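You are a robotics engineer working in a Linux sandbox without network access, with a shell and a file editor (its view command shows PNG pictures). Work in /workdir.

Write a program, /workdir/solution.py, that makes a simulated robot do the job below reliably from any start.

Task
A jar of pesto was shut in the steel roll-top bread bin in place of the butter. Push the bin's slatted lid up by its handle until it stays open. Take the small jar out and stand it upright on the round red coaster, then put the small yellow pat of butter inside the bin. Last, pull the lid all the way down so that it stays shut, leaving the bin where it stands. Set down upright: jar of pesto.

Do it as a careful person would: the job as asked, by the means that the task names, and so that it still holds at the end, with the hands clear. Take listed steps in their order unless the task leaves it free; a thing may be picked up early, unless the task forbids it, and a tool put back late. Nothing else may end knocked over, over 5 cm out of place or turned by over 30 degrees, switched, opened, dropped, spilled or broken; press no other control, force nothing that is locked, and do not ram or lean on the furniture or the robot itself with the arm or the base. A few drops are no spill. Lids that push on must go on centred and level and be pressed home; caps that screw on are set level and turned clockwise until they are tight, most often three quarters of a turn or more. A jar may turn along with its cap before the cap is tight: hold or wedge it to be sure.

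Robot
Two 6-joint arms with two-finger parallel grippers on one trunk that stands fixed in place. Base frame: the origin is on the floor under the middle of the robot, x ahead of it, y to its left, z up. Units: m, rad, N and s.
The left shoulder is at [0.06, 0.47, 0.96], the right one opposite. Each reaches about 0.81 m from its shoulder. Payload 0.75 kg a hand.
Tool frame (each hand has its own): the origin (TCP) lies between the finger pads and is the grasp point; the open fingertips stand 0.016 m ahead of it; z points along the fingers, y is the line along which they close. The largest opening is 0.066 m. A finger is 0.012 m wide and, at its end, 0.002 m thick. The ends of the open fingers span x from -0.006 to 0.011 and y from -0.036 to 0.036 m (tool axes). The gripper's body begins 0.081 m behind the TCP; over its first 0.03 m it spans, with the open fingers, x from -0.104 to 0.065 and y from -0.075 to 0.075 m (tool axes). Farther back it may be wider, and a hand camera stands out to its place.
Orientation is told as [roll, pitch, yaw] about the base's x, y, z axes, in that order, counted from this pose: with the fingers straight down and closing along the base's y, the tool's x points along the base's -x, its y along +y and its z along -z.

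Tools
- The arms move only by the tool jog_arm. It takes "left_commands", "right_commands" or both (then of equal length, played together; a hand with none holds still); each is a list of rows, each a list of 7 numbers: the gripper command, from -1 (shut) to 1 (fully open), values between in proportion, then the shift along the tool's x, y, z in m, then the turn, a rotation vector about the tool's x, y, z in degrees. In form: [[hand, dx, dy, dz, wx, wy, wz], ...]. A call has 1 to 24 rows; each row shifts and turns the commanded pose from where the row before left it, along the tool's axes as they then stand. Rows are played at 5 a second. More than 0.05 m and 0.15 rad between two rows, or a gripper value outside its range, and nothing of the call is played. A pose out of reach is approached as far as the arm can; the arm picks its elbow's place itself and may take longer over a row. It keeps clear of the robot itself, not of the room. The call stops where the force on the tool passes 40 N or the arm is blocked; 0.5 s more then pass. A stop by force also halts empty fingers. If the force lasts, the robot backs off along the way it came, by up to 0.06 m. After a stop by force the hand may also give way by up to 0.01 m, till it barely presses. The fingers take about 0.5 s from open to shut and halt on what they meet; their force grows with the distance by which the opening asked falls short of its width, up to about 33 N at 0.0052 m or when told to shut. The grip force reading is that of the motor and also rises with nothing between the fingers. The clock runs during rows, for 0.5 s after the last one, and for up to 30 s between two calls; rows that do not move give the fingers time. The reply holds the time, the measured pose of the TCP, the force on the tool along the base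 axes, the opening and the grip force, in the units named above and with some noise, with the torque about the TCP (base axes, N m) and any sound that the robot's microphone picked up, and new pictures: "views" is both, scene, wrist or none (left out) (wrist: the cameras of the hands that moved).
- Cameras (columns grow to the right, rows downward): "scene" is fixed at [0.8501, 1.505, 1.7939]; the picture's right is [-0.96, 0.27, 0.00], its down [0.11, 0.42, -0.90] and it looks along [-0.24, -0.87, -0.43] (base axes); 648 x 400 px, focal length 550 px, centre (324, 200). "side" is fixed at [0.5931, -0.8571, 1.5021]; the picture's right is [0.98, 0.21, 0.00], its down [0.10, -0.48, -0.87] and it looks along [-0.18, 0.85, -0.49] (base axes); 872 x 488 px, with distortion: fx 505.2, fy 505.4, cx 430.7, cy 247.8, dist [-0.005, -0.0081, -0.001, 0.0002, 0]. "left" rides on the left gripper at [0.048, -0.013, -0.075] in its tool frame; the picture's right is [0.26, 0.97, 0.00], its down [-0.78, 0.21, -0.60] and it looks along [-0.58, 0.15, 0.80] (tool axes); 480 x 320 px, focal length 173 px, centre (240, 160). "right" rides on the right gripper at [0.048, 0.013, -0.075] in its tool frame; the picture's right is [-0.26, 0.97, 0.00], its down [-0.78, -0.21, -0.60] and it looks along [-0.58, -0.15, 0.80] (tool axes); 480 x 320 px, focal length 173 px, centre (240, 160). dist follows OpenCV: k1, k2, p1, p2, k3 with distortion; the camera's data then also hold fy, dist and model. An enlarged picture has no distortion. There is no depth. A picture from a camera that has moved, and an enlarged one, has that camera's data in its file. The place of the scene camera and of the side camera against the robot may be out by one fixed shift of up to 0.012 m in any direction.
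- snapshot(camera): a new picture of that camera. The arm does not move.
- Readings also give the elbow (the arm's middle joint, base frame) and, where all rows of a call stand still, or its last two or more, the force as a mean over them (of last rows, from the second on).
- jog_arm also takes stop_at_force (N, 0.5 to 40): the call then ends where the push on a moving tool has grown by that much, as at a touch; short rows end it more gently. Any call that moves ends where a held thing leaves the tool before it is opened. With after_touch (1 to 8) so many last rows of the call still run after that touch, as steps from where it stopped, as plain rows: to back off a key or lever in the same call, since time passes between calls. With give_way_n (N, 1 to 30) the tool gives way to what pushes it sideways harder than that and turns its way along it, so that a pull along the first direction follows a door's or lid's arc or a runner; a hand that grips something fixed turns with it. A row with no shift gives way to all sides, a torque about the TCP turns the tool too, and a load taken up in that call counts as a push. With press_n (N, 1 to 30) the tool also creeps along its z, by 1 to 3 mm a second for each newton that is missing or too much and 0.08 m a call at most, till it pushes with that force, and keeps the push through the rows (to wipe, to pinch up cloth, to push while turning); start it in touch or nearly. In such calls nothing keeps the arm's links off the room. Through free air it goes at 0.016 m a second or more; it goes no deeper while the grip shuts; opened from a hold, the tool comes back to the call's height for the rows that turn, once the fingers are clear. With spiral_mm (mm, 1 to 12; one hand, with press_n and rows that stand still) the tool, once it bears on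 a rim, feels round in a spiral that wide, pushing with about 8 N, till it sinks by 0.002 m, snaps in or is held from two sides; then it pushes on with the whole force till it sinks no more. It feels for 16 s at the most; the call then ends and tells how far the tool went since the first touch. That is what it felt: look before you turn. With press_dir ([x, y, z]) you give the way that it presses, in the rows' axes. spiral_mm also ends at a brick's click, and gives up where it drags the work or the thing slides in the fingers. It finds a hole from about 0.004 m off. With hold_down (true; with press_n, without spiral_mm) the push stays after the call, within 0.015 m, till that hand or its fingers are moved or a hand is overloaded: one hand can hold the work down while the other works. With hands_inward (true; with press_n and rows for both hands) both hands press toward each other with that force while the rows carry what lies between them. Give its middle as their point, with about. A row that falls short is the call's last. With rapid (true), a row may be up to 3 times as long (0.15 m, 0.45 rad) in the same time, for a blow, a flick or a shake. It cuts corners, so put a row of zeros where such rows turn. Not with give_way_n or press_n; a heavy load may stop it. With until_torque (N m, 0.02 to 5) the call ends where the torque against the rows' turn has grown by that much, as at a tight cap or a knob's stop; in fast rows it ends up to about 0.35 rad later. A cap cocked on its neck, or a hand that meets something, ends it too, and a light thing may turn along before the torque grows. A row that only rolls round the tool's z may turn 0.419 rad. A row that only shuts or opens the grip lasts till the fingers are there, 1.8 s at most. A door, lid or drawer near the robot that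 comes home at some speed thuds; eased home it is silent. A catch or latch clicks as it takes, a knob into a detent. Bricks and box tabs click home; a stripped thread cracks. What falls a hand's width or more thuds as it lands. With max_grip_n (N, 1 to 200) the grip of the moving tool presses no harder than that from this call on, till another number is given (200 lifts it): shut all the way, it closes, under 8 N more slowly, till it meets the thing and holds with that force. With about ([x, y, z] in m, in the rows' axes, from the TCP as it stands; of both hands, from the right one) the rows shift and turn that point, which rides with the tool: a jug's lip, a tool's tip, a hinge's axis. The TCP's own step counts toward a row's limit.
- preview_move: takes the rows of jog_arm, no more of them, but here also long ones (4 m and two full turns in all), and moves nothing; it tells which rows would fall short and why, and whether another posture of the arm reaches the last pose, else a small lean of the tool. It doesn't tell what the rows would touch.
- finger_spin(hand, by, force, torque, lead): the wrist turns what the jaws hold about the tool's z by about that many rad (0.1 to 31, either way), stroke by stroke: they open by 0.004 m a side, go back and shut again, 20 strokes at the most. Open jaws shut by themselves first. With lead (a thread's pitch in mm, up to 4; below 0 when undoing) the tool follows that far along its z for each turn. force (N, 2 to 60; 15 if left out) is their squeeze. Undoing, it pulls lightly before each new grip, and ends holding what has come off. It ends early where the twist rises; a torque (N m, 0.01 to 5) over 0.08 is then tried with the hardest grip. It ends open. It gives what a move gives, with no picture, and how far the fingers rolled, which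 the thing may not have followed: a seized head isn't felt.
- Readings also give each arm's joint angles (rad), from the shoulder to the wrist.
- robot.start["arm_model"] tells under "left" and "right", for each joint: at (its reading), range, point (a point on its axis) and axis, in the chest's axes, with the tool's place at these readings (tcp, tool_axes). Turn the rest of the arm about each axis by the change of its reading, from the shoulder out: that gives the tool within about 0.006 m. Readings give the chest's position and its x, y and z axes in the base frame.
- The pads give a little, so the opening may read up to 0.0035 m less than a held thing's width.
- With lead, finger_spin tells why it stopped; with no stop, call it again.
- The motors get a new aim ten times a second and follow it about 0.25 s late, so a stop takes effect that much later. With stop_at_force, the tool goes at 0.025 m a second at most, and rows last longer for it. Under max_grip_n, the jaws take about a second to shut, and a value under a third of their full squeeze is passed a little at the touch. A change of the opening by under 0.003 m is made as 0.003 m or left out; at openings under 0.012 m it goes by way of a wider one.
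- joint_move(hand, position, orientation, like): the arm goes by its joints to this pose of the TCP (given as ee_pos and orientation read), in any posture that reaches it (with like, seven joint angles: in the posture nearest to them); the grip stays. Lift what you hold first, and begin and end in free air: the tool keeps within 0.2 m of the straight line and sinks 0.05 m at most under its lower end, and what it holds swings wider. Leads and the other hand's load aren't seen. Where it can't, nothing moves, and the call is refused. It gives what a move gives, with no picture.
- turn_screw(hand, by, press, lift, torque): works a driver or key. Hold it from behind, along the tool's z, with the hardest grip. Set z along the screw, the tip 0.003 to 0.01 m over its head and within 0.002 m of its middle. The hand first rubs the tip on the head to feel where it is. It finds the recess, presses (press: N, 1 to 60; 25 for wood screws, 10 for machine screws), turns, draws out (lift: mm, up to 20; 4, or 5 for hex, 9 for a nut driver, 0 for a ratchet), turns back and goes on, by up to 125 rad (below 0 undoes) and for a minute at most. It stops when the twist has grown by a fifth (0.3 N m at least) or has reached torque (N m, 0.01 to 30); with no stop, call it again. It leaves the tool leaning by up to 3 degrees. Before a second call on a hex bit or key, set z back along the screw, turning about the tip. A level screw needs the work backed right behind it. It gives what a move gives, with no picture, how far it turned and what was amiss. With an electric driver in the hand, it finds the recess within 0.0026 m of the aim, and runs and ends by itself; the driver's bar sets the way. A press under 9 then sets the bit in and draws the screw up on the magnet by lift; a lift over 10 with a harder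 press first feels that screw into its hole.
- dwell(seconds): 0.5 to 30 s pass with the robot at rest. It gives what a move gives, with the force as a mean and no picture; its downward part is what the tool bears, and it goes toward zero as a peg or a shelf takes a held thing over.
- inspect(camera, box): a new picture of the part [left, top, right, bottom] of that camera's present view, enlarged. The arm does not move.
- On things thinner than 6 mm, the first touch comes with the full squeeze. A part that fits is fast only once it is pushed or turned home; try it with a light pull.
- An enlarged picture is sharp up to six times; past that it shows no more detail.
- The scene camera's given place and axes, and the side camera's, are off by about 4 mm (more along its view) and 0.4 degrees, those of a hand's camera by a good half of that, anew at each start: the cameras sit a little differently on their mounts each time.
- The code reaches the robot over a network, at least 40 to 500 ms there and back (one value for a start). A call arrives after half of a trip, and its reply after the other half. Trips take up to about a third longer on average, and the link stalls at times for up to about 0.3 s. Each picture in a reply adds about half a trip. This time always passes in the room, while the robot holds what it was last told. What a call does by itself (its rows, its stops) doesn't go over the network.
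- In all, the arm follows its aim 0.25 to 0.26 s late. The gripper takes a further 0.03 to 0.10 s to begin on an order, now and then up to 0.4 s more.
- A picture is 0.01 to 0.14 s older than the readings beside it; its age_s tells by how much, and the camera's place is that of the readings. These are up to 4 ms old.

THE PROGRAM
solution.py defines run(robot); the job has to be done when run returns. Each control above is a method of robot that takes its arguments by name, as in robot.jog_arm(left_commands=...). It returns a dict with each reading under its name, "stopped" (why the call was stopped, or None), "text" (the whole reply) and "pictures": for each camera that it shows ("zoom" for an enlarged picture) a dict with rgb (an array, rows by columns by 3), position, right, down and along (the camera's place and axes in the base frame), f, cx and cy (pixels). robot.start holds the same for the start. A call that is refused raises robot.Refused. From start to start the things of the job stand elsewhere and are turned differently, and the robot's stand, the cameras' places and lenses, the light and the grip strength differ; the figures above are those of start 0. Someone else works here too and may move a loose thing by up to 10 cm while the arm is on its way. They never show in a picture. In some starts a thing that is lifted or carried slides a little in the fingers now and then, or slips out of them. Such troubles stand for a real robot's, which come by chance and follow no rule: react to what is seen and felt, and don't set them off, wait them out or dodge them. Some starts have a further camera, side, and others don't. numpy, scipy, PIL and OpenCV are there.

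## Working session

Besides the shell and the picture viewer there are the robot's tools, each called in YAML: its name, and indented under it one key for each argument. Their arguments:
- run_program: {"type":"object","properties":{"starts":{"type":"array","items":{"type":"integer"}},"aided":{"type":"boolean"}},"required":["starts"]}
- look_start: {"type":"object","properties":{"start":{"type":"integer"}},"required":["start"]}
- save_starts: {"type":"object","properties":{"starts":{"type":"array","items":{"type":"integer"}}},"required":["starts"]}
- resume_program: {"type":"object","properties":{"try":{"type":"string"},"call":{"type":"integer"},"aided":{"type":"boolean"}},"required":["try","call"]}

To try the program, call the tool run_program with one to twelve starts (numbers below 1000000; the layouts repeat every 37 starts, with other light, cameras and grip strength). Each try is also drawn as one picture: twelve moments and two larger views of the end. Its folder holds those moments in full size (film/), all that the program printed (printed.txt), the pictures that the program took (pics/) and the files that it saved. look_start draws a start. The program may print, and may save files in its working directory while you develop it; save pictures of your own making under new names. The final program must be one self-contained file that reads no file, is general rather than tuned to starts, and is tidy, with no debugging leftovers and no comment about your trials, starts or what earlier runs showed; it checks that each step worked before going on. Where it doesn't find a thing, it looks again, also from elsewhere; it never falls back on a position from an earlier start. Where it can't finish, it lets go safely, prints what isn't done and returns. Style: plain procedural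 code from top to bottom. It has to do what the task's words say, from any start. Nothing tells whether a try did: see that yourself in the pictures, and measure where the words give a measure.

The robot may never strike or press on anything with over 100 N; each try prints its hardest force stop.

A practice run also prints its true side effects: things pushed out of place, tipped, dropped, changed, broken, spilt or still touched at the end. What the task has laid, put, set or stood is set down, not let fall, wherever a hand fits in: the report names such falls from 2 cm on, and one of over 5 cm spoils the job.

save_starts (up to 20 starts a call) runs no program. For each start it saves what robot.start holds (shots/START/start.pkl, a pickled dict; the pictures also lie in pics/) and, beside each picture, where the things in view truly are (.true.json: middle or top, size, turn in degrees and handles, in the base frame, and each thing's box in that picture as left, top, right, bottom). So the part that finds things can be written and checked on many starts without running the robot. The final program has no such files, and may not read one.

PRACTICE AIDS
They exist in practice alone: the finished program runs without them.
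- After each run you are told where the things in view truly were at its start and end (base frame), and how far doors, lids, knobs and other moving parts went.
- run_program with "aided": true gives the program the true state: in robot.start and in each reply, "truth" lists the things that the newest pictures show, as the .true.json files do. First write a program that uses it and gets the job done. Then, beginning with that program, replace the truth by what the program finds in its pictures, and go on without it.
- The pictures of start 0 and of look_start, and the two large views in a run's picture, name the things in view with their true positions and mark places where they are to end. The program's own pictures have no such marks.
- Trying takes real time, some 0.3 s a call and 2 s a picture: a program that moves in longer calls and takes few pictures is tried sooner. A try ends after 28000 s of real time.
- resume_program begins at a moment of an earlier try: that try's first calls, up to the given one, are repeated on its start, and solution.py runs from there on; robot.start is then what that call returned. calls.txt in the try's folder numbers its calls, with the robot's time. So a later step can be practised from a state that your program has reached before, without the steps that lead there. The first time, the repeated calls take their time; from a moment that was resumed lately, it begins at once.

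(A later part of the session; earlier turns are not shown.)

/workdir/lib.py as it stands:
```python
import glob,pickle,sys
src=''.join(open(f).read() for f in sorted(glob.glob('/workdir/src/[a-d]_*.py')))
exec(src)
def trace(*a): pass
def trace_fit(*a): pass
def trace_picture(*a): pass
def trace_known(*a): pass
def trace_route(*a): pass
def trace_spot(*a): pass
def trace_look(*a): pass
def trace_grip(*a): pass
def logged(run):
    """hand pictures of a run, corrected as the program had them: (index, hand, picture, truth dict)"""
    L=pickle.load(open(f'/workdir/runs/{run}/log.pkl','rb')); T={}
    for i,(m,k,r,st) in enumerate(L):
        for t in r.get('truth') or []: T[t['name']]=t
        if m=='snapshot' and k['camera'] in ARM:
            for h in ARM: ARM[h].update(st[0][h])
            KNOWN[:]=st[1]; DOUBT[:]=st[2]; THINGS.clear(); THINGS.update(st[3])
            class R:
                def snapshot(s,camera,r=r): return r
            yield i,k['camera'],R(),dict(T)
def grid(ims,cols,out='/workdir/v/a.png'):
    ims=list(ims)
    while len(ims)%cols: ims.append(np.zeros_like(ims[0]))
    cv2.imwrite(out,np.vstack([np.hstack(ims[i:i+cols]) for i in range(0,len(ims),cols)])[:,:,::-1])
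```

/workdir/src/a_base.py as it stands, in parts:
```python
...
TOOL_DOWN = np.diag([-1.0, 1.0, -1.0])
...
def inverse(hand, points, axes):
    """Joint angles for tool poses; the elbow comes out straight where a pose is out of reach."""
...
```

run_program:
  starts: [40,42,45,46,48,49,51,54,56,60,66,73]
  aided: true

```text
start 40: the program ran to its end; ended at 272 s after 103 calls; force stops 0; side effects: none; picture: runs/013_start40/film.png
truly, at the start (base frame, m): bread bin lid middle [0.523, 0.2, 0.992], turned to -0.0 degrees (shut 0.0, open 105.0); jar of pesto middle [0.56, 0.13, 0.951], turned -90.0 degrees; cork coaster middle [0.529, -0.125, 0.912], turned 36.0 degrees; butter pat middle [0.679, -0.253, 0.917], turned -17.0 degrees; pasta roller gap dial middle [0.602, -0.661, 0.985], turned to 0.0 degrees (shut 0.0, open 120.0)
truly, at the end (base frame, m): bread bin lid middle [0.524, 0.2, 0.992], turned to -0.0 degrees (shut 0.0, open 105.0); jar of pesto middle [0.524, -0.122, 0.95], turned -123.0 degrees; cork coaster middle [0.529, -0.125, 0.912], turned 36.0 degrees; butter pat middle [0.55, 0.132, 0.923], turned 76.0 degrees; pasta roller gap dial middle [0.602, -0.661, 0.985], turned to 0.0 degrees (shut 0.0, open 120.0)
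truly, parts that move: bread bin lid turns from 0 (shut) to 105 (open) degrees: -0 at the start, -0 to 103.2 on the way, -0 at the end; pasta roller gap dial turns from 0 (shut) to 120 (open) degrees: 0 at the start, 0 to 0 on the way, 0 at the end; baking top drawer slides from 0 (shut) to 377 (open) mm: 0 at the start, 0 to 0 on the way, 0 at the end; spring scale pan slides from -2 (shut) to 22 (open) mm: -0 at the start, -0 to -0 on the way, -0 at the end; nut cracker ram slides from 0 (shut) to 35 (open) mm: -0 at the start, -0 to -0 on the way, -0 at the end; baking second drawer slides from 0 (shut) to 377 (open) mm: 0 at the start, 0 to 0 on the way, 0 at the end; nut cracker lever turns from 0 (shut) to 80 (open) degrees: -0 at the start, -0 to -0 on the way, -0 at the end; salad spinner crank turns from 0 (shut) to 360 (open) degrees: -0 at the start, -0 to -0 on the way, -0 at the end
Done: the jar stands on the coaster, the butter is in the bin and the lid is shut.

start 42: the program ran to its end; ended at 231 s after 96 calls; force stops 0; side effects: none; picture: runs/013_start42/film.png
truly, at the start (base frame, m): bread bin lid middle [0.523, 0.15, 0.992], turned to -0.0 degrees (shut 0.0, open 105.0); jar of pesto middle [0.56, 0.08, 0.951], turned -90.0 degrees; cork coaster middle [0.527, -0.154, 0.912], turned -33.0 degrees; butter pat middle [0.631, -0.35, 0.917], turned -77.0 degrees
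truly, at the end (base frame, m): bread bin lid middle [0.524, 0.149, 0.992], turned to -0.0 degrees (shut 0.0, open 105.0); jar of pesto middle [0.521, -0.156, 0.95], turned -112.0 degrees; cork coaster middle [0.527, -0.154, 0.912], turned -33.0 degrees; butter pat middle [0.54, 0.046, 0.923], turned -72.0 degrees; pasta roller gap dial middle [0.602, -0.711, 0.985], turned to 0.0 degrees (shut 0.0, open 120.0)
truly, parts that move: bread bin lid turns from 0 (shut) to 105 (open) degrees: -0 at the start, -0 to 102.5 on the way, -0 at the end; nut cracker lever turns from 0 (shut) to 80 (open) degrees: -0 at the start, -0 to -0 on the way, -0 at the end; spring scale pan slides from -2 (shut) to 22 (open) mm: -0 at the start, -0 to -0 on the way, -0 at the end; baking top drawer slides from 0 (shut) to 377 (open) mm: 0 at the start, 0 to 0 on the way, 0 at the end; nut cracker ram slides from 0 (shut) to 35 (open) mm: -0 at the start, -0 to -0 on the way, -0 at the end; baking second drawer slides from 0 (shut) to 377 (open) mm: 0 at the start, 0 to 0 on the way, 0 at the end; salad spinner crank turns from 0 (shut) to 360 (open) degrees: -0 at the start, -0 to -0 on the way, -0 at the end; salad spinner lid turns from 0 (shut) to 100 (open) degrees: -0 at the start, -0 to -0 on the way, -0 at the end
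Done: the jar stands on the coaster, the butter is in the bin and the lid is shut.

start 45: the program ran to its end; ended at 258 s after 99 calls; force stops 0; side effects: none; picture: runs/013_start45/film.png
truly, at the start (base frame, m): bread bin lid middle [0.503, 0.158, 0.992], turned to -0.0 degrees (shut 0.0, open 105.0); jar of pesto middle [0.528, 0.083, 0.951], turned -100.0 degrees; cork coaster middle [0.62, -0.123, 0.912], turned -6.0 degrees; butter pat middle [0.512, -0.346, 0.917], turned 46.0 degrees
truly, at the end (base frame, m): bread bin lid middle [0.5, 0.16, 0.993], turned to 0.5 degrees (shut 0.0, open 105.0); jar of pesto middle [0.622, -0.13, 0.95], turned -66.0 degrees; cork coaster middle [0.62, -0.123, 0.912], turned -6.0 degrees; butter pat middle [0.495, 0.06, 0.923], turned 95.0 degrees; pasta roller gap dial middle [0.602, -0.761, 0.985], turned to 0.0 degrees (shut 0.0, open 120.0)
truly, parts that move: bread bin lid turns from 0 (shut) to 105 (open) degrees: -0 at the start, -0 to 102.8 on the way, 0.5 at the end; spring scale needle turns from 0 (shut) to 320 (open) degrees: -0 at the start, -0 to -0 on the way, -0 at the end; pasta roller gap dial turns from 0 (shut) to 120 (open) degrees: 0 at the start, 0 to 0 on the way, 0 at the end; baking top drawer slides from 0 (shut) to 377 (open) mm: 0 at the start, 0 to 0 on the way, 0 at the end; baking second drawer slides from 0 (shut) to 377 (open) mm: 0 at the start, 0 to 0 on the way, 0 at the end; nut cracker ram slides from 0 (shut) to 35 (open) mm: -0 at the start, -0 to -0 on the way, -0 at the end; nut cracker lever turns from 0 (shut) to 80 (open) degrees: -0 at the start, -0 to -0 on the way, -0 at the end; spring scale pan slides from -2 (shut) to 22 (open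) mm: -0 at the start, -0 to -0 on the way, -0 at the end
Done: the jar stands on the coaster, the butter is in the bin and the lid is shut.

start 46: the program ran to its end; ended at 198 s after 83 calls; force stops 0; side effects: none; picture: runs/013_start46/film.png
truly, at the start (base frame, m): bread bin lid middle [0.45, 0.165, 0.992], turned to -0.0 degrees (shut 0.0, open 105.0); cork coaster middle [0.529, -0.141, 0.912], turned 122.0 degrees; butter pat middle [0.528, -0.383, 0.917], turned 93.0 degrees; pasta roller gap dial middle [0.552, -0.711, 0.985], turned to 0.0 degrees (shut 0.0, open 120.0)
truly, at the end (base frame, m): bread bin lid middle [0.45, 0.165, 0.992], turned to -0.0 degrees (shut 0.0, open 105.0); jar of pesto middle [0.527, -0.15, 0.95], turned -44.0 degrees; cork coaster middle [0.529, -0.141, 0.912], turned 122.0 degrees; butter pat middle [0.467, 0.089, 0.923], turned 109.0 degrees; bread bin middle [0.533, 0.168, 0.973], turned -88.0 degrees
truly, parts that move: bread bin lid turns from 0 (shut) to 105 (open) degrees: -0 at the start, -0 to 101.5 on the way, -0 at the end; pasta roller gap dial turns from 0 (shut) to 120 (open) degrees: 0 at the start, 0 to 0 on the way, 0 at the end; baking top drawer slides from 0 (shut) to 377 (open) mm: 0 at the start, 0 to 0 on the way, 0 at the end; spring scale pan slides from -2 (shut) to 22 (open) mm: -0 at the start, -0 to -0 on the way, -0 at the end; baking second drawer slides from 0 (shut) to 377 (open) mm: 0 at the start, 0 to 0 on the way, 0 at the end; nut cracker ram slides from 0 (shut) to 35 (open) mm: -0 at the start, -0 to -0 on the way, -0 at the end; nut cracker lever turns from 0 (shut) to 80 (open) degrees: -0 at the start, -0 to -0 on the way, -0 at the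 end; salad spinner lid turns from 0 (shut) to 100 (open) degrees: -0 at the start, -0 to -0 on the way, -0 at the end
Done: the jar stands on the coaster, the butter is in the bin and the lid is shut.

start 48: the program ran to its end; ended at 272 s after 102 calls; force stops 0; side effects: none; picture: runs/013_start48/film.png
truly, at the start (base frame, m): bread bin lid middle [0.473, 0.2, 0.992], turned to -0.0 degrees (shut 0.0, open 105.0); cork coaster middle [0.474, -0.051, 0.912], turned -94.0 degrees; butter pat middle [0.467, -0.256, 0.917], turned -131.0 degrees; bread bin top [0.555, 0.2, 0.916], turned -90.0 degrees; pasta roller gap dial middle [0.552, -0.661, 0.985], turned to 0.0 degrees (shut 0.0, open 120.0); pasta roller back roller middle [0.568, -0.77, 0.998], turned to 0.0 degrees (shut 0.0, open 360.0); bread bin middle [0.556, 0.2, 0.973], turned -90.0 degrees; pasta roller crank middle [0.551, -0.801, 0.998], turned to 0.0 degrees (shut 0.0, open 360.0)
truly, at the end (base frame, m): bread bin lid middle [0.474, 0.199, 0.992], turned to -0.0 degrees (shut 0.0, open 105.0); jar of pesto middle [0.474, -0.054, 0.95], turned -45.0 degrees; cork coaster middle [0.476, -0.049, 0.912], turned -94.0 degrees; butter pat middle [0.488, 0.097, 0.923], turned -159.0 degrees; bread bin top [0.556, 0.2, 0.916], turned -90.0 degrees; pasta roller gap dial middle [0.552, -0.661, 0.985], turned to 0.0 degrees (shut 0.0, open 120.0); pasta roller back roller middle [0.568, -0.77, 0.998], turned to 0.0 degrees (shut 0.0, open 360.0); bread bin middle [0.557, 0.2, 0.973], turned -90.0 degrees; pasta roller crank middle [0.551, -0.801, 0.998], turned to 0.0 degrees (shut 0.0, open 360.0)
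truly, parts that move: bread bin lid turns from 0 (shut) to 105 (open) degrees: -0 at the start, -0 to 104.2 on the way, -0 at the end; pasta roller gap dial turns from 0 (shut) to 120 (open) degrees: 0 at the start, 0 to 0 on the way, 0 at the end; pasta roller back roller turns from 0 (shut) to 360 (open) degrees: 0 at the start, 0 to 0 on the way, 0 at the end; pasta roller crank turns from 0 (shut) to 360 (open) degrees: 0 at the start, 0 to 0 on the way, 0 at the end; nut cracker lever turns from 0 (shut) to 80 (open) degrees: -0 at the start, -0 to -0 on the way, -0 at the end; baking top drawer slides from 0 (shut) to 377 (open) mm: 0 at the start, 0 to 0 on the way, 0 at the end; spring scale pan slides from -2 (shut) to 22 (open) mm: -0 at the start, -0 to -0 on the way, -0 at the end; nut cracker ram slides from 0 (shut) to 35 (open) mm: -0 at the start, -0 to -0 on the way, -0 at the end
[95] !no pick
Done: the jar stands on the coaster, the butter is in the bin and the lid is shut.

start 49: the program ran to its end; ended at 301 s after 126 calls; force stops 3, the hardest at 40 N; side effects: lettuce heart was pushed out of place; bread bin was pushed out of place; picture: runs/013_start49/film.png
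truly, at the start (base frame, m): bread bin lid middle [0.453, 0.157, 0.992], turned to -0.0 degrees (shut 0.0, open 105.0); jar of pesto middle [0.496, 0.091, 0.951], turned -85.0 degrees; cork coaster middle [0.565, -0.14, 0.912], turned 134.0 degrees; butter pat middle [0.533, -0.261, 0.917], turned 85.0 degrees; pasta roller gap dial middle [0.552, -0.711, 0.985], turned to 0.0 degrees (shut 0.0, open 120.0)
truly, at the end (base frame, m): bread bin lid middle [0.565, 0.077, 1.138], turned to 103.3 degrees (shut 0.0, open 105.0); jar of pesto middle [0.58, -0.172, 0.95], turned -80.0 degrees; cork coaster middle [0.586, -0.17, 0.912], turned 112.0 degrees; butter pat middle [0.483, 0.101, 0.923], turned 126.0 degrees; bread bin top [0.59, 0.091, 0.916], turned -61.0 degrees; pasta roller gap dial middle [0.552, -0.711, 0.985], turned to 0.0 degrees (shut 0.0, open 120.0)
truly, parts that move: bread bin lid turns from 0 (shut) to 105 (open) degrees: -0 at the start, -0 to 105 on the way, 103.3 at the end; pasta roller gap dial turns from 0 (shut) to 120 (open) degrees: 0 at the start, 0 to 0 on the way, 0 at the end; baking top drawer slides from 0 (shut) to 377 (open) mm: 0 at the start, 0 to 0 on the way, 0 at the end; spring scale pan slides from -2 (shut) to 22 (open) mm: -0 at the start, -0 to -0 on the way, -0 at the end; nut cracker lever turns from 0 (shut) to 80 (open) degrees: -0 at the start, -0 to -0 on the way, -0 at the end; nut cracker ram slides from 0 (shut) to 35 (open) mm: -0 at the start, -0 to -0 on the way, -0 at the end; salad spinner crank turns from 0 (shut) to 360 (open) degrees: -0 at the start, -0 to -0 on the way, -0 at the end; salad spinner lid turns from 0 (shut) to 100 (open) degrees: -0 at the start, -0 to -0 on the way, -0 at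 the end
[86] !no pick
[138] stopped left stopped in row 4 (left hand): the force on the tool passed its limit at 40 N (the readings are from after the stop); the commanded pose is now the measured one
[139] stopped left stopped in row 3 (left hand): the force on the tool passed its limit at 40 N (the readings are from after the stop); the commanded pose is now the measured one
[141] stopped left stopped in row 3 (left hand): the force on the tool passed its limit at 40 N (the readings are from after the stop); the commanded pose is now the measured one
The lid isn't shut.

start 51: the program ran to its end; ended at 261 s after 104 calls; force stops 0; side effects: none; picture: runs/013_start51/film.png
truly, at the start (base frame, m): bread bin lid middle [0.473, 0.15, 0.992], turned to -0.0 degrees (shut 0.0, open 105.0); jar of pesto middle [0.51, 0.08, 0.951], turned -90.0 degrees; cork coaster middle [0.617, -0.217, 0.912], turned 108.0 degrees; butter pat middle [0.637, -0.374, 0.917], turned 35.0 degrees; pasta roller gap dial middle [0.552, -0.711, 0.985], turned to 0.0 degrees (shut 0.0, open 120.0)
truly, at the end (base frame, m): bread bin lid middle [0.472, 0.15, 0.992], turned to -0.0 degrees (shut 0.0, open 105.0); jar of pesto middle [0.618, -0.221, 0.95], turned -55.0 degrees; cork coaster middle [0.617, -0.217, 0.912], turned 108.0 degrees; butter pat middle [0.488, 0.051, 0.923], turned 11.0 degrees; pasta roller gap dial middle [0.552, -0.711, 0.985], turned to 0.0 degrees (shut 0.0, open 120.0)
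truly, parts that move: bread bin lid turns from 0 (shut) to 105 (open) degrees: -0 at the start, -0 to 103 on the way, -0 at the end; pasta roller gap dial turns from 0 (shut) to 120 (open) degrees: 0 at the start, 0 to 0 on the way, 0 at the end; spring scale needle turns from 0 (shut) to 320 (open) degrees: -0 at the start, -0 to -0 on the way, -0 at the end; nut cracker lever turns from 0 (shut) to 80 (open) degrees: -0 at the start, -0 to -0 on the way, -0 at the end; spring scale pan slides from -2 (shut) to 22 (open) mm: -0 at the start, -0 to -0 on the way, -0 at the end; baking top drawer slides from 0 (shut) to 377 (open) mm: 0 at the start, 0 to 0 on the way, 0 at the end; nut cracker ram slides from 0 (shut) to 35 (open) mm: -0 at the start, -0 to -0 on the way, -0 at the end; baking second drawer slides from 0 (shut) to 377 (open) mm: 0 at the start, 0 to 0 on the way, 0 at the end
[82] !no pick
Done: the jar stands on the coaster, the butter is in the bin and the lid is shut.

start 54: the program ran to its end; ended at 260 s after 102 calls; force stops 0; side effects: none; picture: runs/013_start54/film.png
truly, at the start (base frame, m): bread bin lid middle [0.473, 0.2, 0.992], turned to -0.0 degrees (shut 0.0, open 105.0); jar of pesto middle [0.51, 0.13, 0.951], turned -90.0 degrees; cork coaster middle [0.532, -0.148, 0.912], turned -167.0 degrees; butter pat middle [0.628, -0.174, 0.917], turned -154.0 degrees; pasta roller gap dial middle [0.552, -0.661, 0.985], turned to 0.0 degrees (shut 0.0, open 120.0); pasta roller back roller middle [0.568, -0.77, 0.998], turned to 0.0 degrees (shut 0.0, open 360.0); bread bin middle [0.556, 0.2, 0.973], turned -90.0 degrees; pasta roller crank middle [0.551, -0.801, 0.998], turned to 0.0 degrees (shut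 0.0, open 360.0)
truly, at the end (base frame, m): bread bin lid middle [0.473, 0.198, 0.992], turned to -0.0 degrees (shut 0.0, open 105.0); jar of pesto middle [0.536, -0.146, 0.95], turned -113.0 degrees; cork coaster middle [0.534, -0.147, 0.912], turned -167.0 degrees; butter pat middle [0.483, 0.102, 0.923], turned -158.0 degrees; pasta roller gap dial middle [0.552, -0.661, 0.985], turned to 0.0 degrees (shut 0.0, open 120.0); pasta roller back roller middle [0.568, -0.77, 0.998], turned to 0.0 degrees (shut 0.0, open 360.0); pasta roller crank middle [0.551, -0.801, 0.998], turned to 0.0 degrees (shut 0.0, open 360.0); bread bin middle [0.556, 0.199, 0.973], turned -90.0 degrees
truly, parts that move: bread bin lid turns from 0 (shut) to 105 (open) degrees: -0 at the start, -0 to 102.6 on the way, -0 at the end; pasta roller gap dial turns from 0 (shut) to 120 (open) degrees: 0 at the start, 0 to 0 on the way, 0 at the end; pasta roller back roller turns from 0 (shut) to 360 (open) degrees: 0 at the start, 0 to 0 on the way, 0 at the end; pasta roller crank turns from 0 (shut) to 360 (open) degrees: 0 at the start, 0 to 0 on the way, 0 at the end; spring scale needle turns from 0 (shut) to 320 (open) degrees: -0 at the start, -0 to -0 on the way, -0 at the end; baking top drawer slides from 0 (shut) to 377 (open) mm: 0 at the start, 0 to 0 on the way, 0 at the end; spring scale pan slides from -2 (shut) to 22 (open) mm: -0 at the start, -0 to -0 on the way, -0 at the end; nut cracker ram slides from 0 (shut) to 35 (open) mm: -0 at the start, -0 to -0 on the way, -0 at the end
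[82] !no pick
Done: the jar stands on the coaster, the butter is in the bin and the lid is shut.

start 56: the program ran to its end; ended at 270 s after 98 calls; force stops 0; side effects: none; picture: runs/013_start56/film.png
truly, at the start (base frame, m): bread bin lid middle [0.473, 0.2, 0.992], turned to -0.0 degrees (shut 0.0, open 105.0); cork coaster middle [0.572, -0.154, 0.912], turned 99.0 degrees; butter pat middle [0.607, -0.283, 0.917], turned -85.0 degrees; pasta roller gap dial middle [0.552, -0.661, 0.985], turned to 0.0 degrees (shut 0.0, open 120.0); pasta roller back roller middle [0.568, -0.77, 0.998], turned to 0.0 degrees (shut 0.0, open 360.0); bread bin middle [0.556, 0.2, 0.973], turned -90.0 degrees; pasta roller crank middle [0.551, -0.801, 0.998], turned to 0.0 degrees (shut 0.0, open 360.0)
truly, at the end (base frame, m): bread bin lid middle [0.472, 0.201, 0.992], turned to -0.0 degrees (shut 0.0, open 105.0); jar of pesto middle [0.57, -0.162, 0.95], turned -52.0 degrees; cork coaster middle [0.573, -0.153, 0.912], turned 99.0 degrees; butter pat middle [0.483, 0.095, 0.923], turned -67.0 degrees; pasta roller gap dial middle [0.552, -0.661, 0.985], turned to 0.0 degrees (shut 0.0, open 120.0); pasta roller back roller middle [0.568, -0.77, 0.998], turned to 0.0 degrees (shut 0.0, open 360.0); pasta roller crank middle [0.551, -0.801, 0.998], turned to 0.0 degrees (shut 0.0, open 360.0); bread bin middle [0.555, 0.2, 0.973], turned -90.0 degrees
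truly, parts that move: bread bin lid turns from 0 (shut) to 105 (open) degrees: -0 at the start, -0 to 103.7 on the way, -0 at the end; pasta roller gap dial turns from 0 (shut) to 120 (open) degrees: 0 at the start, 0 to 0 on the way, 0 at the end; pasta roller back roller turns from 0 (shut) to 360 (open) degrees: 0 at the start, 0 to 0 on the way, 0 at the end; pasta roller crank turns from 0 (shut) to 360 (open) degrees: 0 at the start, 0 to 0 on the way, 0 at the end; spring scale needle turns from 0 (shut) to 320 (open) degrees: -0 at the start, -0 to -0 on the way, -0 at the end; baking top drawer slides from 0 (shut) to 377 (open) mm: 0 at the start, 0 to 0 on the way, 0 at the end; spring scale pan slides from -2 (shut) to 22 (open) mm: -0 at the start, -0 to -0 on the way, -0 at the end; nut cracker ram slides from 0 (shut) to 35 (open) mm: -0 at the start, -0 to -0 on the way, -0 at the end
Done: the jar stands on the coaster, the butter is in the bin and the lid is shut.

start 60: the program ran to its end; ended at 395 s after 216 calls; force stops 0; side effects: cork coaster01 was pushed out of place; picture: runs/013_start60/film.png
truly, at the start (base frame, m): bread bin lid middle [0.473, 0.2, 0.992], turned to -0.0 degrees (shut 0.0, open 105.0); jar of pesto middle [0.51, 0.13, 0.951], turned -90.0 degrees; cork coaster middle [0.573, -0.101, 0.912], turned 104.0 degrees; butter pat middle [0.515, -0.251, 0.917], turned 170.0 degrees; pasta roller gap dial middle [0.552, -0.661, 0.985], turned to 0.0 degrees (shut 0.0, open 120.0); pasta roller back roller middle [0.568, -0.77, 0.998], turned to 0.0 degrees (shut 0.0, open 360.0); bread bin middle [0.556, 0.2, 0.973], turned -90.0 degrees; pasta roller crank middle [0.551, -0.801, 0.998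], turned to 0.0 degrees (shut 0.0, open 360.0)
truly, at the end (base frame, m): bread bin lid middle [0.525, 0.199, 1.137], turned to 101.4 degrees (shut 0.0, open 105.0); jar of pesto middle [0.458, -0.106, 0.949], turned -101.0 degrees; cork coaster middle [0.509, -0.117, 0.913], turned 108.0 degrees; butter pat middle [0.515, -0.251, 0.917], turned 170.0 degrees; bread bin top [0.556, 0.199, 0.916], turned -90.0 degrees; pasta roller gap dial middle [0.552, -0.661, 0.985], turned to 0.0 degrees (shut 0.0, open 120.0); pasta roller back roller middle [0.568, -0.77, 0.998], turned to 0.0 degrees (shut 0.0, open 360.0); pasta roller crank middle [0.551, -0.801, 0.998], turned to 0.0 degrees (shut 0.0, open 360.0); bread bin middle [0.557, 0.199, 0.973], turned -90.0 degrees
truly, parts that move: bread bin lid turns from 0 (shut) to 105 (open) degrees: -0 at the start, -0 to 101.5 on the way, 101.4 at the end; pasta roller gap dial turns from 0 (shut) to 120 (open) degrees: 0 at the start, 0 to 0 on the way, 0 at the end; pasta roller back roller turns from 0 (shut) to 360 (open) degrees: 0 at the start, 0 to 0 on the way, 0 at the end; pasta roller crank turns from 0 (shut) to 360 (open) degrees: 0 at the start, 0 to 0 on the way, 0 at the end; spring scale needle turns from 0 (shut) to 320 (open) degrees: -0 at the start, -0 to -0 on the way, -0 at the end; nut cracker lever turns from 0 (shut) to 80 (open) degrees: -0 at the start, -0 to -0 on the way, -0 at the end; spring scale pan slides from -2 (shut) to 22 (open) mm: -0 at the start, -0 to -0 on the way, -0 at the end; baking top drawer slides from 0 (shut) to 377 (open) mm: 0 at the start, 0 to 0 on the way, 0 at the end
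[150] stopped right stopped in row 8 (right hand): the held thing left the tool; the commanded pose is now the measured one
[195] !no pick
[228] !no pick
[260] !no pick
[292] !no pick
[324] !no pick
[355] !no pick
[386] !no pick
The jar isn't on the coaster, the butter isn't in the bin and the lid is open.

start 66: the program ran to its end; ended at 288 s after 101 calls; force stops 0; side effects: none; picture: runs/013_start66/film.png
truly, at the start (base frame, m): bread bin lid middle [0.473, 0.25, 0.992], turned to -0.0 degrees (shut 0.0, open 105.0); jar of pesto middle [0.51, 0.18, 0.951], turned -90.0 degrees; cork coaster middle [0.485, -0.051, 0.912], turned 24.0 degrees; butter pat middle [0.467, -0.142, 0.917], turned 74.0 degrees; pasta roller gap dial middle [0.552, -0.611, 0.985], turned to 0.0 degrees (shut 0.0, open 120.0); pasta roller back roller middle [0.568, -0.72, 0.998], turned to 0.0 degrees (shut 0.0, open 360.0); pasta roller crank middle [0.551, -0.751, 0.998], turned to 0.0 degrees (shut 0.0, open 360.0); bread bin middle [0.556, 0.25, 0.973], turned -90.0 degrees
truly, at the end (base frame, m): bread bin lid middle [0.473, 0.251, 0.992], turned to -0.0 degrees (shut 0.0, open 105.0); jar of pesto middle [0.484, -0.052, 0.95], turned -105.0 degrees; cork coaster middle [0.485, -0.051, 0.912], turned 24.0 degrees; butter pat middle [0.499, 0.186, 0.923], turned 80.0 degrees; pasta roller gap dial middle [0.552, -0.611, 0.985], turned to 0.0 degrees (shut 0.0, open 120.0); pasta roller back roller middle [0.568, -0.72, 0.998], turned to 0.0 degrees (shut 0.0, open 360.0); pasta roller crank middle [0.551, -0.751, 0.998], turned to 0.0 degrees (shut 0.0, open 360.0); bread bin middle [0.555, 0.251, 0.973], turned -90.0 degrees
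truly, parts that move: bread bin lid turns from 0 (shut) to 105 (open) degrees: -0 at the start, -0 to 103.7 on the way, -0 at the end; pasta roller gap dial turns from 0 (shut) to 120 (open) degrees: 0 at the start, 0 to 0 on the way, 0 at the end; pasta roller back roller turns from 0 (shut) to 360 (open) degrees: 0 at the start, 0 to 0 on the way, 0 at the end; pasta roller crank turns from 0 (shut) to 360 (open) degrees: 0 at the start, 0 to 0 on the way, 0 at the end; spring scale needle turns from 0 (shut) to 320 (open) degrees: -0 at the start, -0 to -0 on the way, -0 at the end; nut cracker lever turns from 0 (shut) to 80 (open) degrees: -0 at the start, -0 to -0 on the way, -0 at the end; spring scale pan slides from -2 (shut) to 22 (open) mm: -0 at the start, -0 to -0 on the way, -0 at the end; baking top drawer slides from 0 (shut) to 377 (open) mm: 0 at the start, 0 to 0 on the way, 0 at the end
Done: the jar stands on the coaster, the butter is in the bin and the lid is shut.

start 73: the program ran to its end; ended at 307 s after 141 calls; force stops 0; side effects: none; picture: runs/013_start73/film.png
truly, at the start (base frame, m): bread bin lid middle [0.523, 0.1, 0.992], turned to -0.0 degrees (shut 0.0, open 105.0); jar of pesto middle [0.56, 0.03, 0.951], turned -90.0 degrees; cork coaster middle [0.561, -0.231, 0.912], turned 142.0 degrees; butter pat middle [0.665, -0.222, 0.917], turned -172.0 degrees
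truly, at the end (base frame, m): bread bin lid middle [0.524, 0.099, 0.992], turned to -0.0 degrees (shut 0.0, open 105.0); jar of pesto middle [0.564, -0.243, 0.95], turned 0.0 degrees; cork coaster middle [0.561, -0.231, 0.912], turned 142.0 degrees; butter pat middle [0.544, 0.044, 0.923], turned -148.0 degrees
truly, parts that move: bread bin lid turns from 0 (shut) to 105 (open) degrees: -0 at the start, -0 to 103 on the way, -0 at the end; spring scale needle turns from 0 (shut) to 320 (open) degrees: -0 at the start, -0 to -0 on the way, -0 at the end; nut cracker lever turns from 0 (shut) to 80 (open) degrees: -0 at the start, -0 to -0 on the way, -0 at the end; spring scale pan slides from -2 (shut) to 22 (open) mm: -0 at the start, -0 to -0 on the way, -0 at the end; baking top drawer slides from 0 (shut) to 377 (open) mm: 0 at the start, 0 to 0 on the way, 0 at the end; nut cracker ram slides from 0 (shut) to 35 (open) mm: -0 at the start, -0 to -0 on the way, -0 at the end; baking second drawer slides from 0 (shut) to 377 (open) mm: 0 at the start, 0 to 0 on the way, 0 at the end; salad spinner crank turns from 0 (shut) to 360 (open) degrees: -0 at the start, -0 to -0 on the way, -0 at the end
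Done: the jar stands on the coaster, the butter is in the bin and the lid is shut.
```

```bash
cd /workdir && grep -v "^\[.*\] move.* 0 \|known\|fingers" runs/013_start49/trace.txt | cut -c1-190 | sed -n 8,60p
```

```text
[30] move left 1 [ 0.8  1.  -0.5]
[46] !lid 102.1 0.0056 ([0.539, 0.162], 5.7, 101.3)
[51] route left [-0.03  0.    0.01 -0.03  0.    0.03] gap 25 (ends 25 64) elbow 1.50 wrist 0.80
[57] sight left fit 0.33 matched 152 of 411, 1.5 sigma
[57] route left [-0.01  0.07  0.02 -0.    0.06 -0.  ] gap 64 (ends 64 117) elbow 1.59 wrist 1.20
[62] route right [ 0.01 -0.04 -0.02 -0.02 -0.07 -0.  ] gap 81 (ends 249 81) elbow 1.04 wrist 1.04
[68] sight right fit 0.32 matched 191 of 411, 2.2 sigma
[72] look 29 right jar 0.58 d0.43 z-1 [-0.045 -0.07 ] [3 0] | butter 0.93 d0.32 z-0 [-0.042 -0.423] [ 6 -3] | coaster 0.98 d0.35 z2 [-0.002 -0.306] [ 2 -3] |
[75] look 31 right jar 0.85 d0.25 z1 [-0.052 -0.072] [-4 -3] | butter 0.08 d0.45 z0 [ 0.213 -0.19 ] [261 230] | coaster 0.43 d0.28 z0 [-0.002 -0.302] [2 1] |
[75] clear 0.10335181941820085 0.08523908652073345 0.1033503301174543
[75] route right [-0.03 -0.01  0.01 -0.04  0.01  0.03] gap 21 (ends 21 117) elbow 1.38 wrist 0.69
[81] look 33 right jar 0.52 d0.40 z-14 [-0.039 -0.043] [ 9 27] | butter 0.68 d0.22 z-1 [-0.044 -0.421] [ 4 -1] | coaster 0.99 d0.25 z1 [-0.003 -0.305] [ 1 -2] |
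[81] !leg jar right 0.6 [21. 29.] [64. 29.] [-0.004 -0.304]
[81] route right [-0.04  0.03  0.01 -0.05  0.01  0.02] gap 21 (ends 117 21) elbow 1.14 wrist 0.70
[86] look 35 right
[86] !no pick
[86] route right [-0.05 -0.04  0.05 -0.04 -0.01  0.03] gap 19 (ends 19 22) elbow 1.13 wrist 0.68
[91] look 37 right jar 0.64 d0.25 z-1 [-0.02  -0.141] [0 0] | coaster 0.44 d0.28 z0 [-0.002 -0.302] [2 1] |
[91] clear 0.09110766573220734 0.08116975312291305 0.091098150945867
[91] !leg jar left 2.8 [-54.  23.] [-21.  23.] [-0.087 -0.08 ]
[91] route right [-0.02 -0.07  0.01 -0.03 -0.09  0.  ] gap 23 (ends 23 249) elbow 1.38 wrist 0.71
[102] route left [-0.12 -0.04 -0.04  0.05 -0.11 -0.06] gap 12 (ends 118 12) elbow 1.58 wrist 0.17
[112] look 41 left jar 0.84 d0.15 z1 [-0.018 -0.142] [2 0] |
[116] grip before left jar opening 0.0659 tcp-foot [ 2.5 -2.1 41.4]
[118] grip gripped left jar opening 0.047 tcp-foot [ 2.7 -2.5 41.4]
[121] move left 1 [ 1.1  0.4 -3.2]
[121] route left [-0.06 -0.01  0.04 -0.06 -0.    0.06] gap 2 (ends 4 26) elbow 1.47 wrist 0.08
[127] move left 1 [ 16.6 -49.9  23.6]
[128] move left 2 [ 13.7 -51.7  22.7]
[129] move left 3 [ 12.3 -52.9  23.2]
[129] route left [-0.01  0.03 -0.02 -0.09  0.11  0.01] gap 1 (ends 16 1) elbow 1.48 wrist 0.09
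[136] move left 1 [ -64.  -113.6  100. ]
[138] stopped left stopped in row 4 (left hand): the force on the tool passed its limit at 40 N (the readings are from after the stop); the commanded pose is now the measured one
[138] move left 2 [ -59.  -112.9   44.4]
[139] stopped left stopped in row 3 (left hand): the force on the tool passed its limit at 40 N (the readings are from after the stop); the commanded pose is now the measured one
[139] move left 3 [ -57.9 -113.4   37.3]
[141] stopped left stopped in row 3 (left hand): the force on the tool passed its limit at 40 N (the readings are from after the stop); the commanded pose is now the measured one
[141] grip down left jar opening 0.0474 tcp-foot [ 2.8 -2.6 89.5]
[146] move left 1 [-1.  -0.6 10. ]
[146] route left [-0.05 -0.02 -0.02 -0.02  0.11 -0.02] gap 0 (ends 0 25) elbow 0.83 wrist 0.57
[152] look 61 left jar 0.94 d0.26 z0 [-0.086 -0.249] [ 57 -90] | butter 0.68 d0.41 z0 [-0.044 -0.426] [ 99 -92] |
[152] clear 0.09110766573220734 0.08116975312291305 0.09109829325132644
[152] route left [-0.07  0.14  0.01 -0.03  0.1   0.  ] gap 21 (ends 21 120) elbow 1.29 wrist 0.81
[160] route right [-0.02 -0.02 -0.   -0.06 -0.07  0.02] gap 72 (ends 249 72) elbow 1.57 wrist 0.84
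[165] look 64 right jar 0.97 d0.23 z0 [-0.088 -0.255] [ 55 -96] | butter 0.91 d0.23 z-4 [-0.042 -0.422] [102 -88] | coaster 0.99 d0.26 z1 [-0.003 -0.306] [ 70 -75] |
[165] !leg jar right 0.1 [70. 38.] [60. 38.] [-0.003 -0.306]
[165] route right [-0.01 -0.01  0.01 -0.01 -0.01  0.02] gap 18 (ends 71 18) elbow 1.60 wrist 0.63
[170] move right 1 [ 2.1 -0.4  0.9]
[170] look 67 right jar 0.90 d0.16 z-4 [-0.09  -0.251] [ 54 -92] | coaster 0.98 d0.19 z-2 [-0.005 -0.304] [ 67 -73] |
[174] grip before right jar opening 0.0655 tcp-foot [ 2.  -0.1 42.3]
[177] grip gripped right jar opening 0.0492 tcp-foot [ 3.   1.  41.9]
[178] route right [-0.02  0.01  0.03 -0.05  0.02  0.02] gap 21 (ends 21 31) elbow 1.46 wrist 0.55
[183] move right 1 [ 1.1 -1.3  0.5]
```

View /workdir/runs/013_start49/film.png

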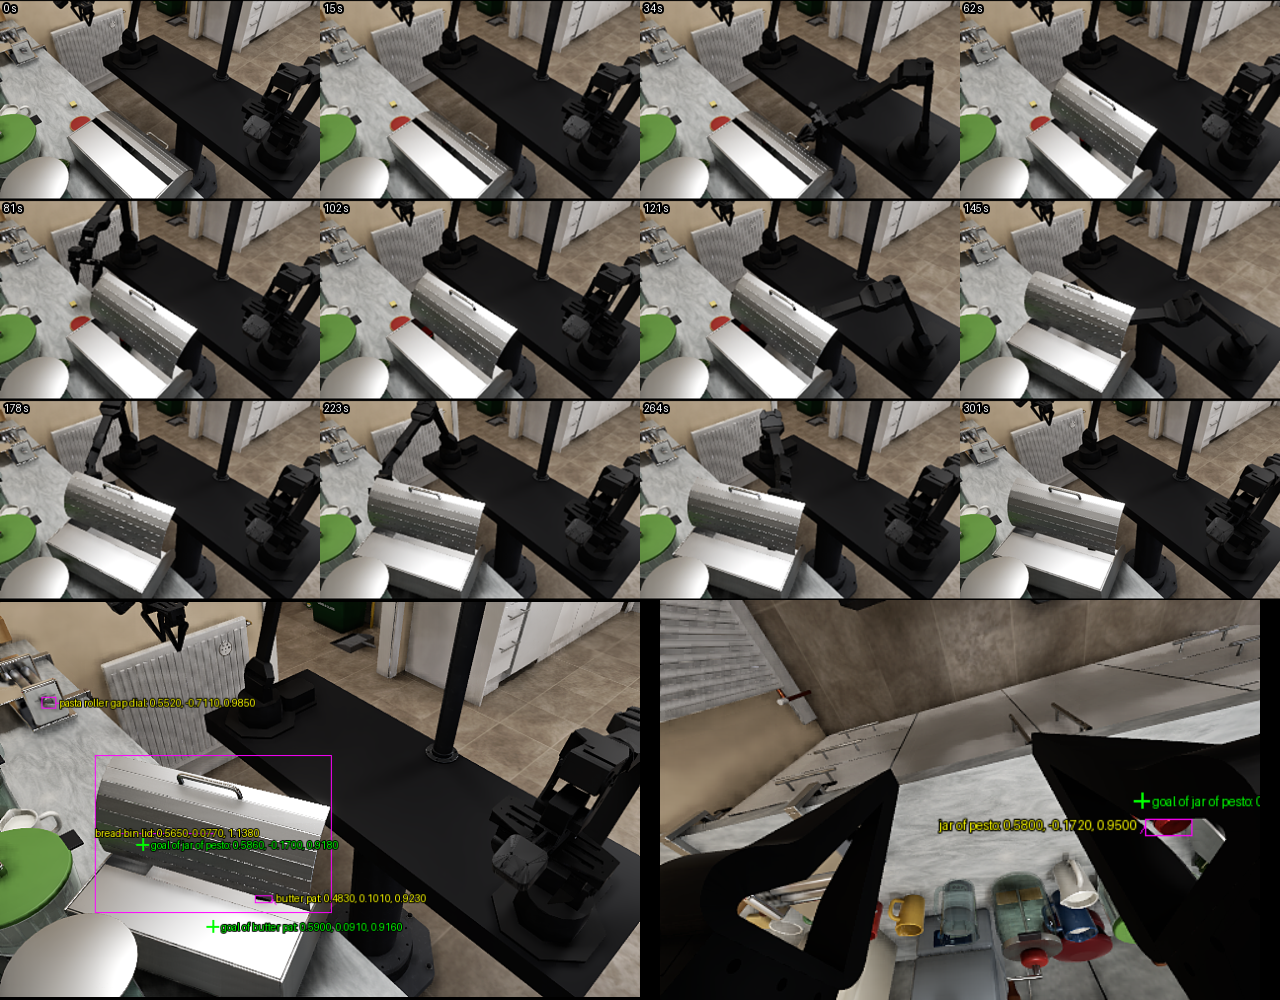

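```bash
cd /workdir && cat > jc.py <<'EOF'
from lib import *
L=pickle.load(open(f'/workdir/runs/{sys.argv[1]}/log.pkl','rb')); a,b=map(float,sys.argv[2:4])
np.set_printoptions(precision=2,suppress=True,linewidth=200)
for i,(m,k,r,st) in enumerate(L):
    if 'time_s' in r and a<=r['time_s']<=b and m=='jog_arm':
        h='left' if 'left_commands' in k else 'right'
        A=Rotation.from_euler("xyz", r[h + "_orientation"]).as_matrix() @ TOOL_DOWN
        aim=st[0][h]['aim']
        print(i,r['time_s'],h[0],len(k[h+'_commands']),'q',np.array(r[h+'_joint angles'])[[0,1,3,4,5,6]],'mine',inverse(h,np.array(r[h+'_ee_pos']),A)[3:],'aim',inverse(h,*aim),'off',np.round((r[h+'_ee_pos']-aim[0])*1000),'F',r[h+'_wrist_force'])
        if len(sys.argv)>4: print('     ',r['text'][:150])
EOF
python jc.py 013_start49 100 147 v; python - <<'EOF'
import pickle
L=pickle.load(open('/workdir/runs/013_start49/log.pkl','rb'))
print([j['range'] for j in L[0][2]['arm_model']['left']['joints']] if 'joints' in L[0][2]['arm_model']['left'] else L[0][2]['arm_model']['left'])
EOF
```

```text
37 102.4 r 20 q [-0.02 -0.34  1.59  0.06  1.89  0.  ] mine [0.06 1.89 0.  ] aim [-0.03 -0.34  1.58  0.06  1.89 -0.  ] off [-1.  2. -0.] F [-9.2, 1.3, -11.3]
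      time_s: 102.4
left_ee_pos: [0.2998, 0.4623, 1.158]
left_orientation: [-0.059, 0.002, -0.019]
left_wrist_force: [-2.7, 0.1, -1.3]
left_ft_torque: [0.01
38 108.0 l 19 q [0.73 0.06 1.85 0.02 0.52 0.24] mine [0.03 0.52 0.24] aim [ 0.64  0.37  1.76  2.11  0.3  -2.22] off [-87.  68.  18.] F [-10.6, 8.3, -1.2]
      time_s: 108.0
left_ee_pos: [0.4231, 0.1418, 1.0027]
left_orientation: [-0.227, -0.674, -0.395]
left_wrist_force: [-10.6, 8.3, -1.2]
left_ft_torque: [0
39 112.3 l 18 q [ 0.64  0.37  1.75  2.1   0.29 -2.2 ] mine [ 2.1   0.29 -2.2 ] aim [ 0.64  0.37  1.76  2.11  0.3  -2.22] off [ 1. -0.  3.] F [0.3, -2.9, 6.1]
      time_s: 112.3
left_ee_pos: [0.5113, 0.0738, 0.9878]
left_orientation: [-0.037, -1.185, -0.866]
left_wrist_force: [0.3, -2.9, 6.1]
left_ft_torque: [0.2
41 114.1 l 3 q [ 0.65  0.42  1.7   2.09  0.29 -2.19] mine [ 2.09  0.29 -2.19] aim [ 0.65  0.43  1.69  2.1   0.3  -2.19] off [ 0.  4. -3.] F [-11.0, 10.3, 3.3]
      time_s: 114.1
left_ee_pos: [0.5184, 0.0624, 0.9767]
left_orientation: [-0.058, -1.182, -0.857]
left_wrist_force: [-11.0, 10.3, 3.3]
left_ft_torque: [-
42 116.2 l 7 q [ 0.67  0.57  1.5   1.98  0.25 -2.06] mine [ 1.98  0.25 -2.06] aim [ 0.68  0.57  1.49  2.    0.26 -2.07] off [ 1.  4. -2.] F [-11.0, 12.5, 2.8]
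      time_s: 116.2
left_ee_pos: [0.5438, 0.0275, 0.9614]
left_orientation: [-0.061, -1.182, -0.853]
left_wrist_force: [-11.0, 12.5, 2.8]
left_ft_torque: [-
43 118.5 l 7 q [ 0.67  0.57  1.5   1.98  0.25 -2.06] mine [ 1.98  0.25 -2.06] aim [ 0.68  0.57  1.49  2.    0.26 -2.07] off [ 1.  4. -2.] F [-9.3, 9.3, 4.3]
      time_s: 118.5
left_ee_pos: [0.544, 0.0271, 0.9614]
left_orientation: [-0.063, -1.183, -0.852]
left_wrist_force: [-9.3, 9.3, 4.3]
left_mean force: [-9.
44 120.1 l 4 q [ 0.67  0.55  1.48  1.75  0.24 -1.83] mine [ 1.76  0.24 -1.83] aim [ 0.68  0.5   1.47  1.78  0.25 -1.85] off [  2.   3. -38.] F [2.5, -0.7, -10.0]
      time_s: 120.1
left_ee_pos: [0.5427, 0.0269, 0.9732]
left_orientation: [-0.078, -1.166, -0.843]
left_wrist_force: [2.5, -0.7, -10.0]
left_ft_torque: [-
45 121.4 l 3 q [ 0.67  0.54  1.48  1.77  0.24 -1.85] mine [ 1.77  0.24 -1.85] aim [ 0.68  0.49  1.47  1.8   0.25 -1.86] off [  3.   3. -38.] F [4.4, -3.3, -8.2]
      time_s: 121.4
left_ee_pos: [0.5441, 0.0266, 0.9794]
left_orientation: [-0.061, -1.179, -0.858]
left_wrist_force: [4.4, -3.3, -8.2]
left_ft_torque: [0.
46 125.4 l 24 q [ 0.79  0.36  1.7   3.04  0.07 -3.04] mine [ 3.02  0.07 -3.02] aim [ 0.95  0.32  1.83 -1.68  0.57  2.02] off [ 20. -52.  23.] F [13.8, -13.8, -5.5]
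      time_s: 125.4
left_ee_pos: [0.488, 0.0351, 1.003]
left_orientation: [-0.01, -1.164, -0.789]
left_wrist_force: [13.8, -13.8, -5.5]
left_ft_torque: [0.1
47 126.6 l 15 q [ 0.79  0.36  1.7   2.88  0.07 -2.89] mine [ 2.88  0.07 -2.89] aim [ 0.97  0.31  1.86 -1.68  0.58  2.01] off [ 30. -53.  27.] F [6.8, -7.0, -8.0]
      time_s: 126.6
left_ee_pos: [0.4858, 0.0334, 1.0032]
left_orientation: [-0.007, -1.164, -0.805]
left_wrist_force: [6.8, -7.0, -8.0]
left_ft_torque: [-0
48 127.8 l 15 q [ 0.79  0.35  1.7   2.64  0.08 -2.65] mine [ 2.66  0.08 -2.67] aim [ 0.97  0.31  1.86 -1.68  0.58  2.01] off [ 27. -55.  26.] F [5.2, -3.4, -8.1]
      time_s: 127.8
left_ee_pos: [0.483, 0.0315, 1.0025]
left_orientation: [-0.019, -1.16, -0.81]
left_wrist_force: [5.2, -3.4, -8.1]
left_ft_torque: [-0.03
49 128.9 l 17 q [ 0.79  0.35  1.69  2.42  0.08 -2.45] mine [ 2.43  0.08 -2.46] aim [ 0.97  0.31  1.86 -1.68  0.58  2.01] off [ 26. -56.  27.] F [2.7, -0.7, -7.2]
      time_s: 128.9
left_ee_pos: [0.4818, 0.0302, 1.0032]
left_orientation: [0.0, -1.159, -0.848]
left_wrist_force: [2.7, -0.7, -7.2]
left_ft_torque: [0.29,
50 134.8 l 20 q [ 0.68  0.78  0.85  1.19  0.83 -1.36] mine [ 1.19  0.83 -1.36] aim [ 0.7   0.51  1.51  1.81  0.26 -1.89] off [-18. -81.  58.] F [-22.9, 18.2, -5.0]
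      time_s: 134.8
left_ee_pos: [0.5081, -0.0648, 1.0519]
left_orientation: [0.042, -1.253, -1.524]
left_wrist_force: [-22.9, 18.2, -5.0]
left_ft_torque: [
51 135.9 l 12 q [ 0.7   0.99  0.33  1.11  1.12 -1.18] mine [ 1.11  1.12 -1.18] aim [ 0.7   0.47  1.51  1.81  0.22 -1.89] off [ -56. -115.   78.] F [-17.4, 11.4, -4.2]
      time_s: 135.9
left_ee_pos: [0.474, -0.0914, 1.0902]
left_orientation: [0.166, -1.281, -1.875]
left_wrist_force: [-17.4, 11.4, -4.2]
left_ft_torque: [-
52 136.8 l 14 q [ 0.7   1.02  0.25  1.1   1.16 -1.16] mine [ 1.11  1.15 -1.17] aim [ 0.68  0.47  1.51  1.81  0.22 -1.89] off [ -67. -123.   85.] F [-9.2, 6.0, 0.2]
      time_s: 136.8
left_ee_pos: [0.4709, -0.0896, 1.0978]
left_orientation: [0.213, -1.283, -1.937]
left_wrist_force: [-9.2, 6.0, 0.2]
left_ft_torque: [-0.
53 138.2 l 14 q [ 0.7   1.01  0.46  1.14  1.09 -1.25] mine [ 1.14  1.1  -1.25] aim [ 0.68  0.47  1.51  1.81  0.22 -1.89] off [ -58. -124.   22.] F [-17.3, 14.0, -2.8]
      time_s: 138.2
left_ee_pos: [0.4803, -0.0913, 1.0348]
left_orientation: [-0.061, -1.241, -1.655]
left_wrist_force: [-17.3, 14.0, -2.8]
left_ft_torque: 
54 139.4 l 21 q [ 0.7   1.01  0.48  1.15  1.08 -1.27] mine [ 1.14  1.08 -1.27] aim [ 0.68  0.47  1.51  1.81  0.22 -1.89] off [ -57. -125.   15.] F [-24.7, 19.0, -4.3]
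      time_s: 139.4
left_ee_pos: [0.4816, -0.0918, 1.0276]
left_orientation: [-0.054, -1.237, -1.656]
left_wrist_force: [-24.7, 19.0, -4.3]
left_ft_torque: 
55 140.6 l 24 q [ 0.7   1.    0.54  1.16  1.06 -1.3 ] mine [ 1.16  1.06 -1.3 ] aim [ 0.92  0.69  1.29 -0.67  0.    0.7 ] off [  0. -10.  58.] F [-21.3, 17.5, -4.2]
      time_s: 140.6
left_ee_pos: [0.4828, -0.0915, 1.0113]
left_orientation: [-0.106, -1.229, -1.597]
left_wrist_force: [-21.3, 17.5, -4.2]
left_ft_torque: 
56 142.1 l 3 q [ 0.7   1.    0.53  1.16  1.06 -1.3 ] mine [ 1.16  1.06 -1.3 ] aim [ 0.7   1.    0.54  1.16  1.06 -1.3 ] off [ 0. -0.  3.] F [-19.5, 15.0, -2.4]
      time_s: 142.1
left_ee_pos: [0.4829, -0.0918, 1.0139]
left_orientation: [-0.098, -1.232, -1.606]
left_wrist_force: [-19.5, 15.0, -2.4]
left_mean force:
57 144.8 l 10 q [ 0.62  0.79  0.84  1.25  1.08 -1.46] mine [ 1.25  1.08 -1.46] aim [ 0.61  0.73  0.85  1.25  1.08 -1.46] off [  0.  -8. -29.] F [28.0, -24.6, -3.2]
      time_s: 144.8
left_ee_pos: [0.488, -0.0397, 1.0521]
left_orientation: [-0.011, -1.26, -1.682]
left_wrist_force: [28.0, -24.6, -3.2]
left_ft_torque: [0
58 146.2 l 3 q [ 0.61  0.79  0.84  1.24  1.09 -1.46] mine [ 1.24  1.09 -1.46] aim [ 0.61  0.79  0.84  1.23  1.09 -1.44] off [-4. -4.  2.] F [-9.8, 3.7, -2.8]
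      time_s: 146.2
left_ee_pos: [0.4898, -0.0372, 1.0506]
left_orientation: [-0.021, -1.252, -1.672]
left_wrist_force: [-9.8, 3.7, -2.8]
left_ft_torque: [-
{'at': [0.00209, -0.33685, 0.0, 1.58476, -0.0014, 1.90119, 0.0014], 'range': [[-3.05433, 3.05433], [-1.81514, 1.22173], [0.0, 0.0], [0.03491, 3.10669], [-3.05433, 3.05433], [-1.8326, 2.19911], [-3.05433, 3.05433]], 'point': [[0.06, 0.47, -0.0481], [0.06, 0.47, 0.0], [0.06, 0.47, 0.0], [0.017, 0.4701, 0.3028], [0.2067, 0.4697, 0.3663], [0.3015, 0.4695, 0.398], [0.3007, 0.4697, 0.2933]], 'axis': [[0.0, 0.0, -1.0], [0.002, 1.0, 0.0], [0.0, 0.0, 0.0], [0.002, 1.0, 0.0], [-0.9483, 0.0019, -0.3174], [0.0016, 1.0, 0.0014], [0.0073, -0.0014, 1.0]], 'slides': [False, False, False, False, False, False, False], 'tcp': [0.3001, 0.4698, 0.1983], 'tool_axes': [[-1.0, -0.0006, 0.0065], [-0.0006, 1.0, 0.0014], [-0.0065, 0.0014, -1.0]]}
```

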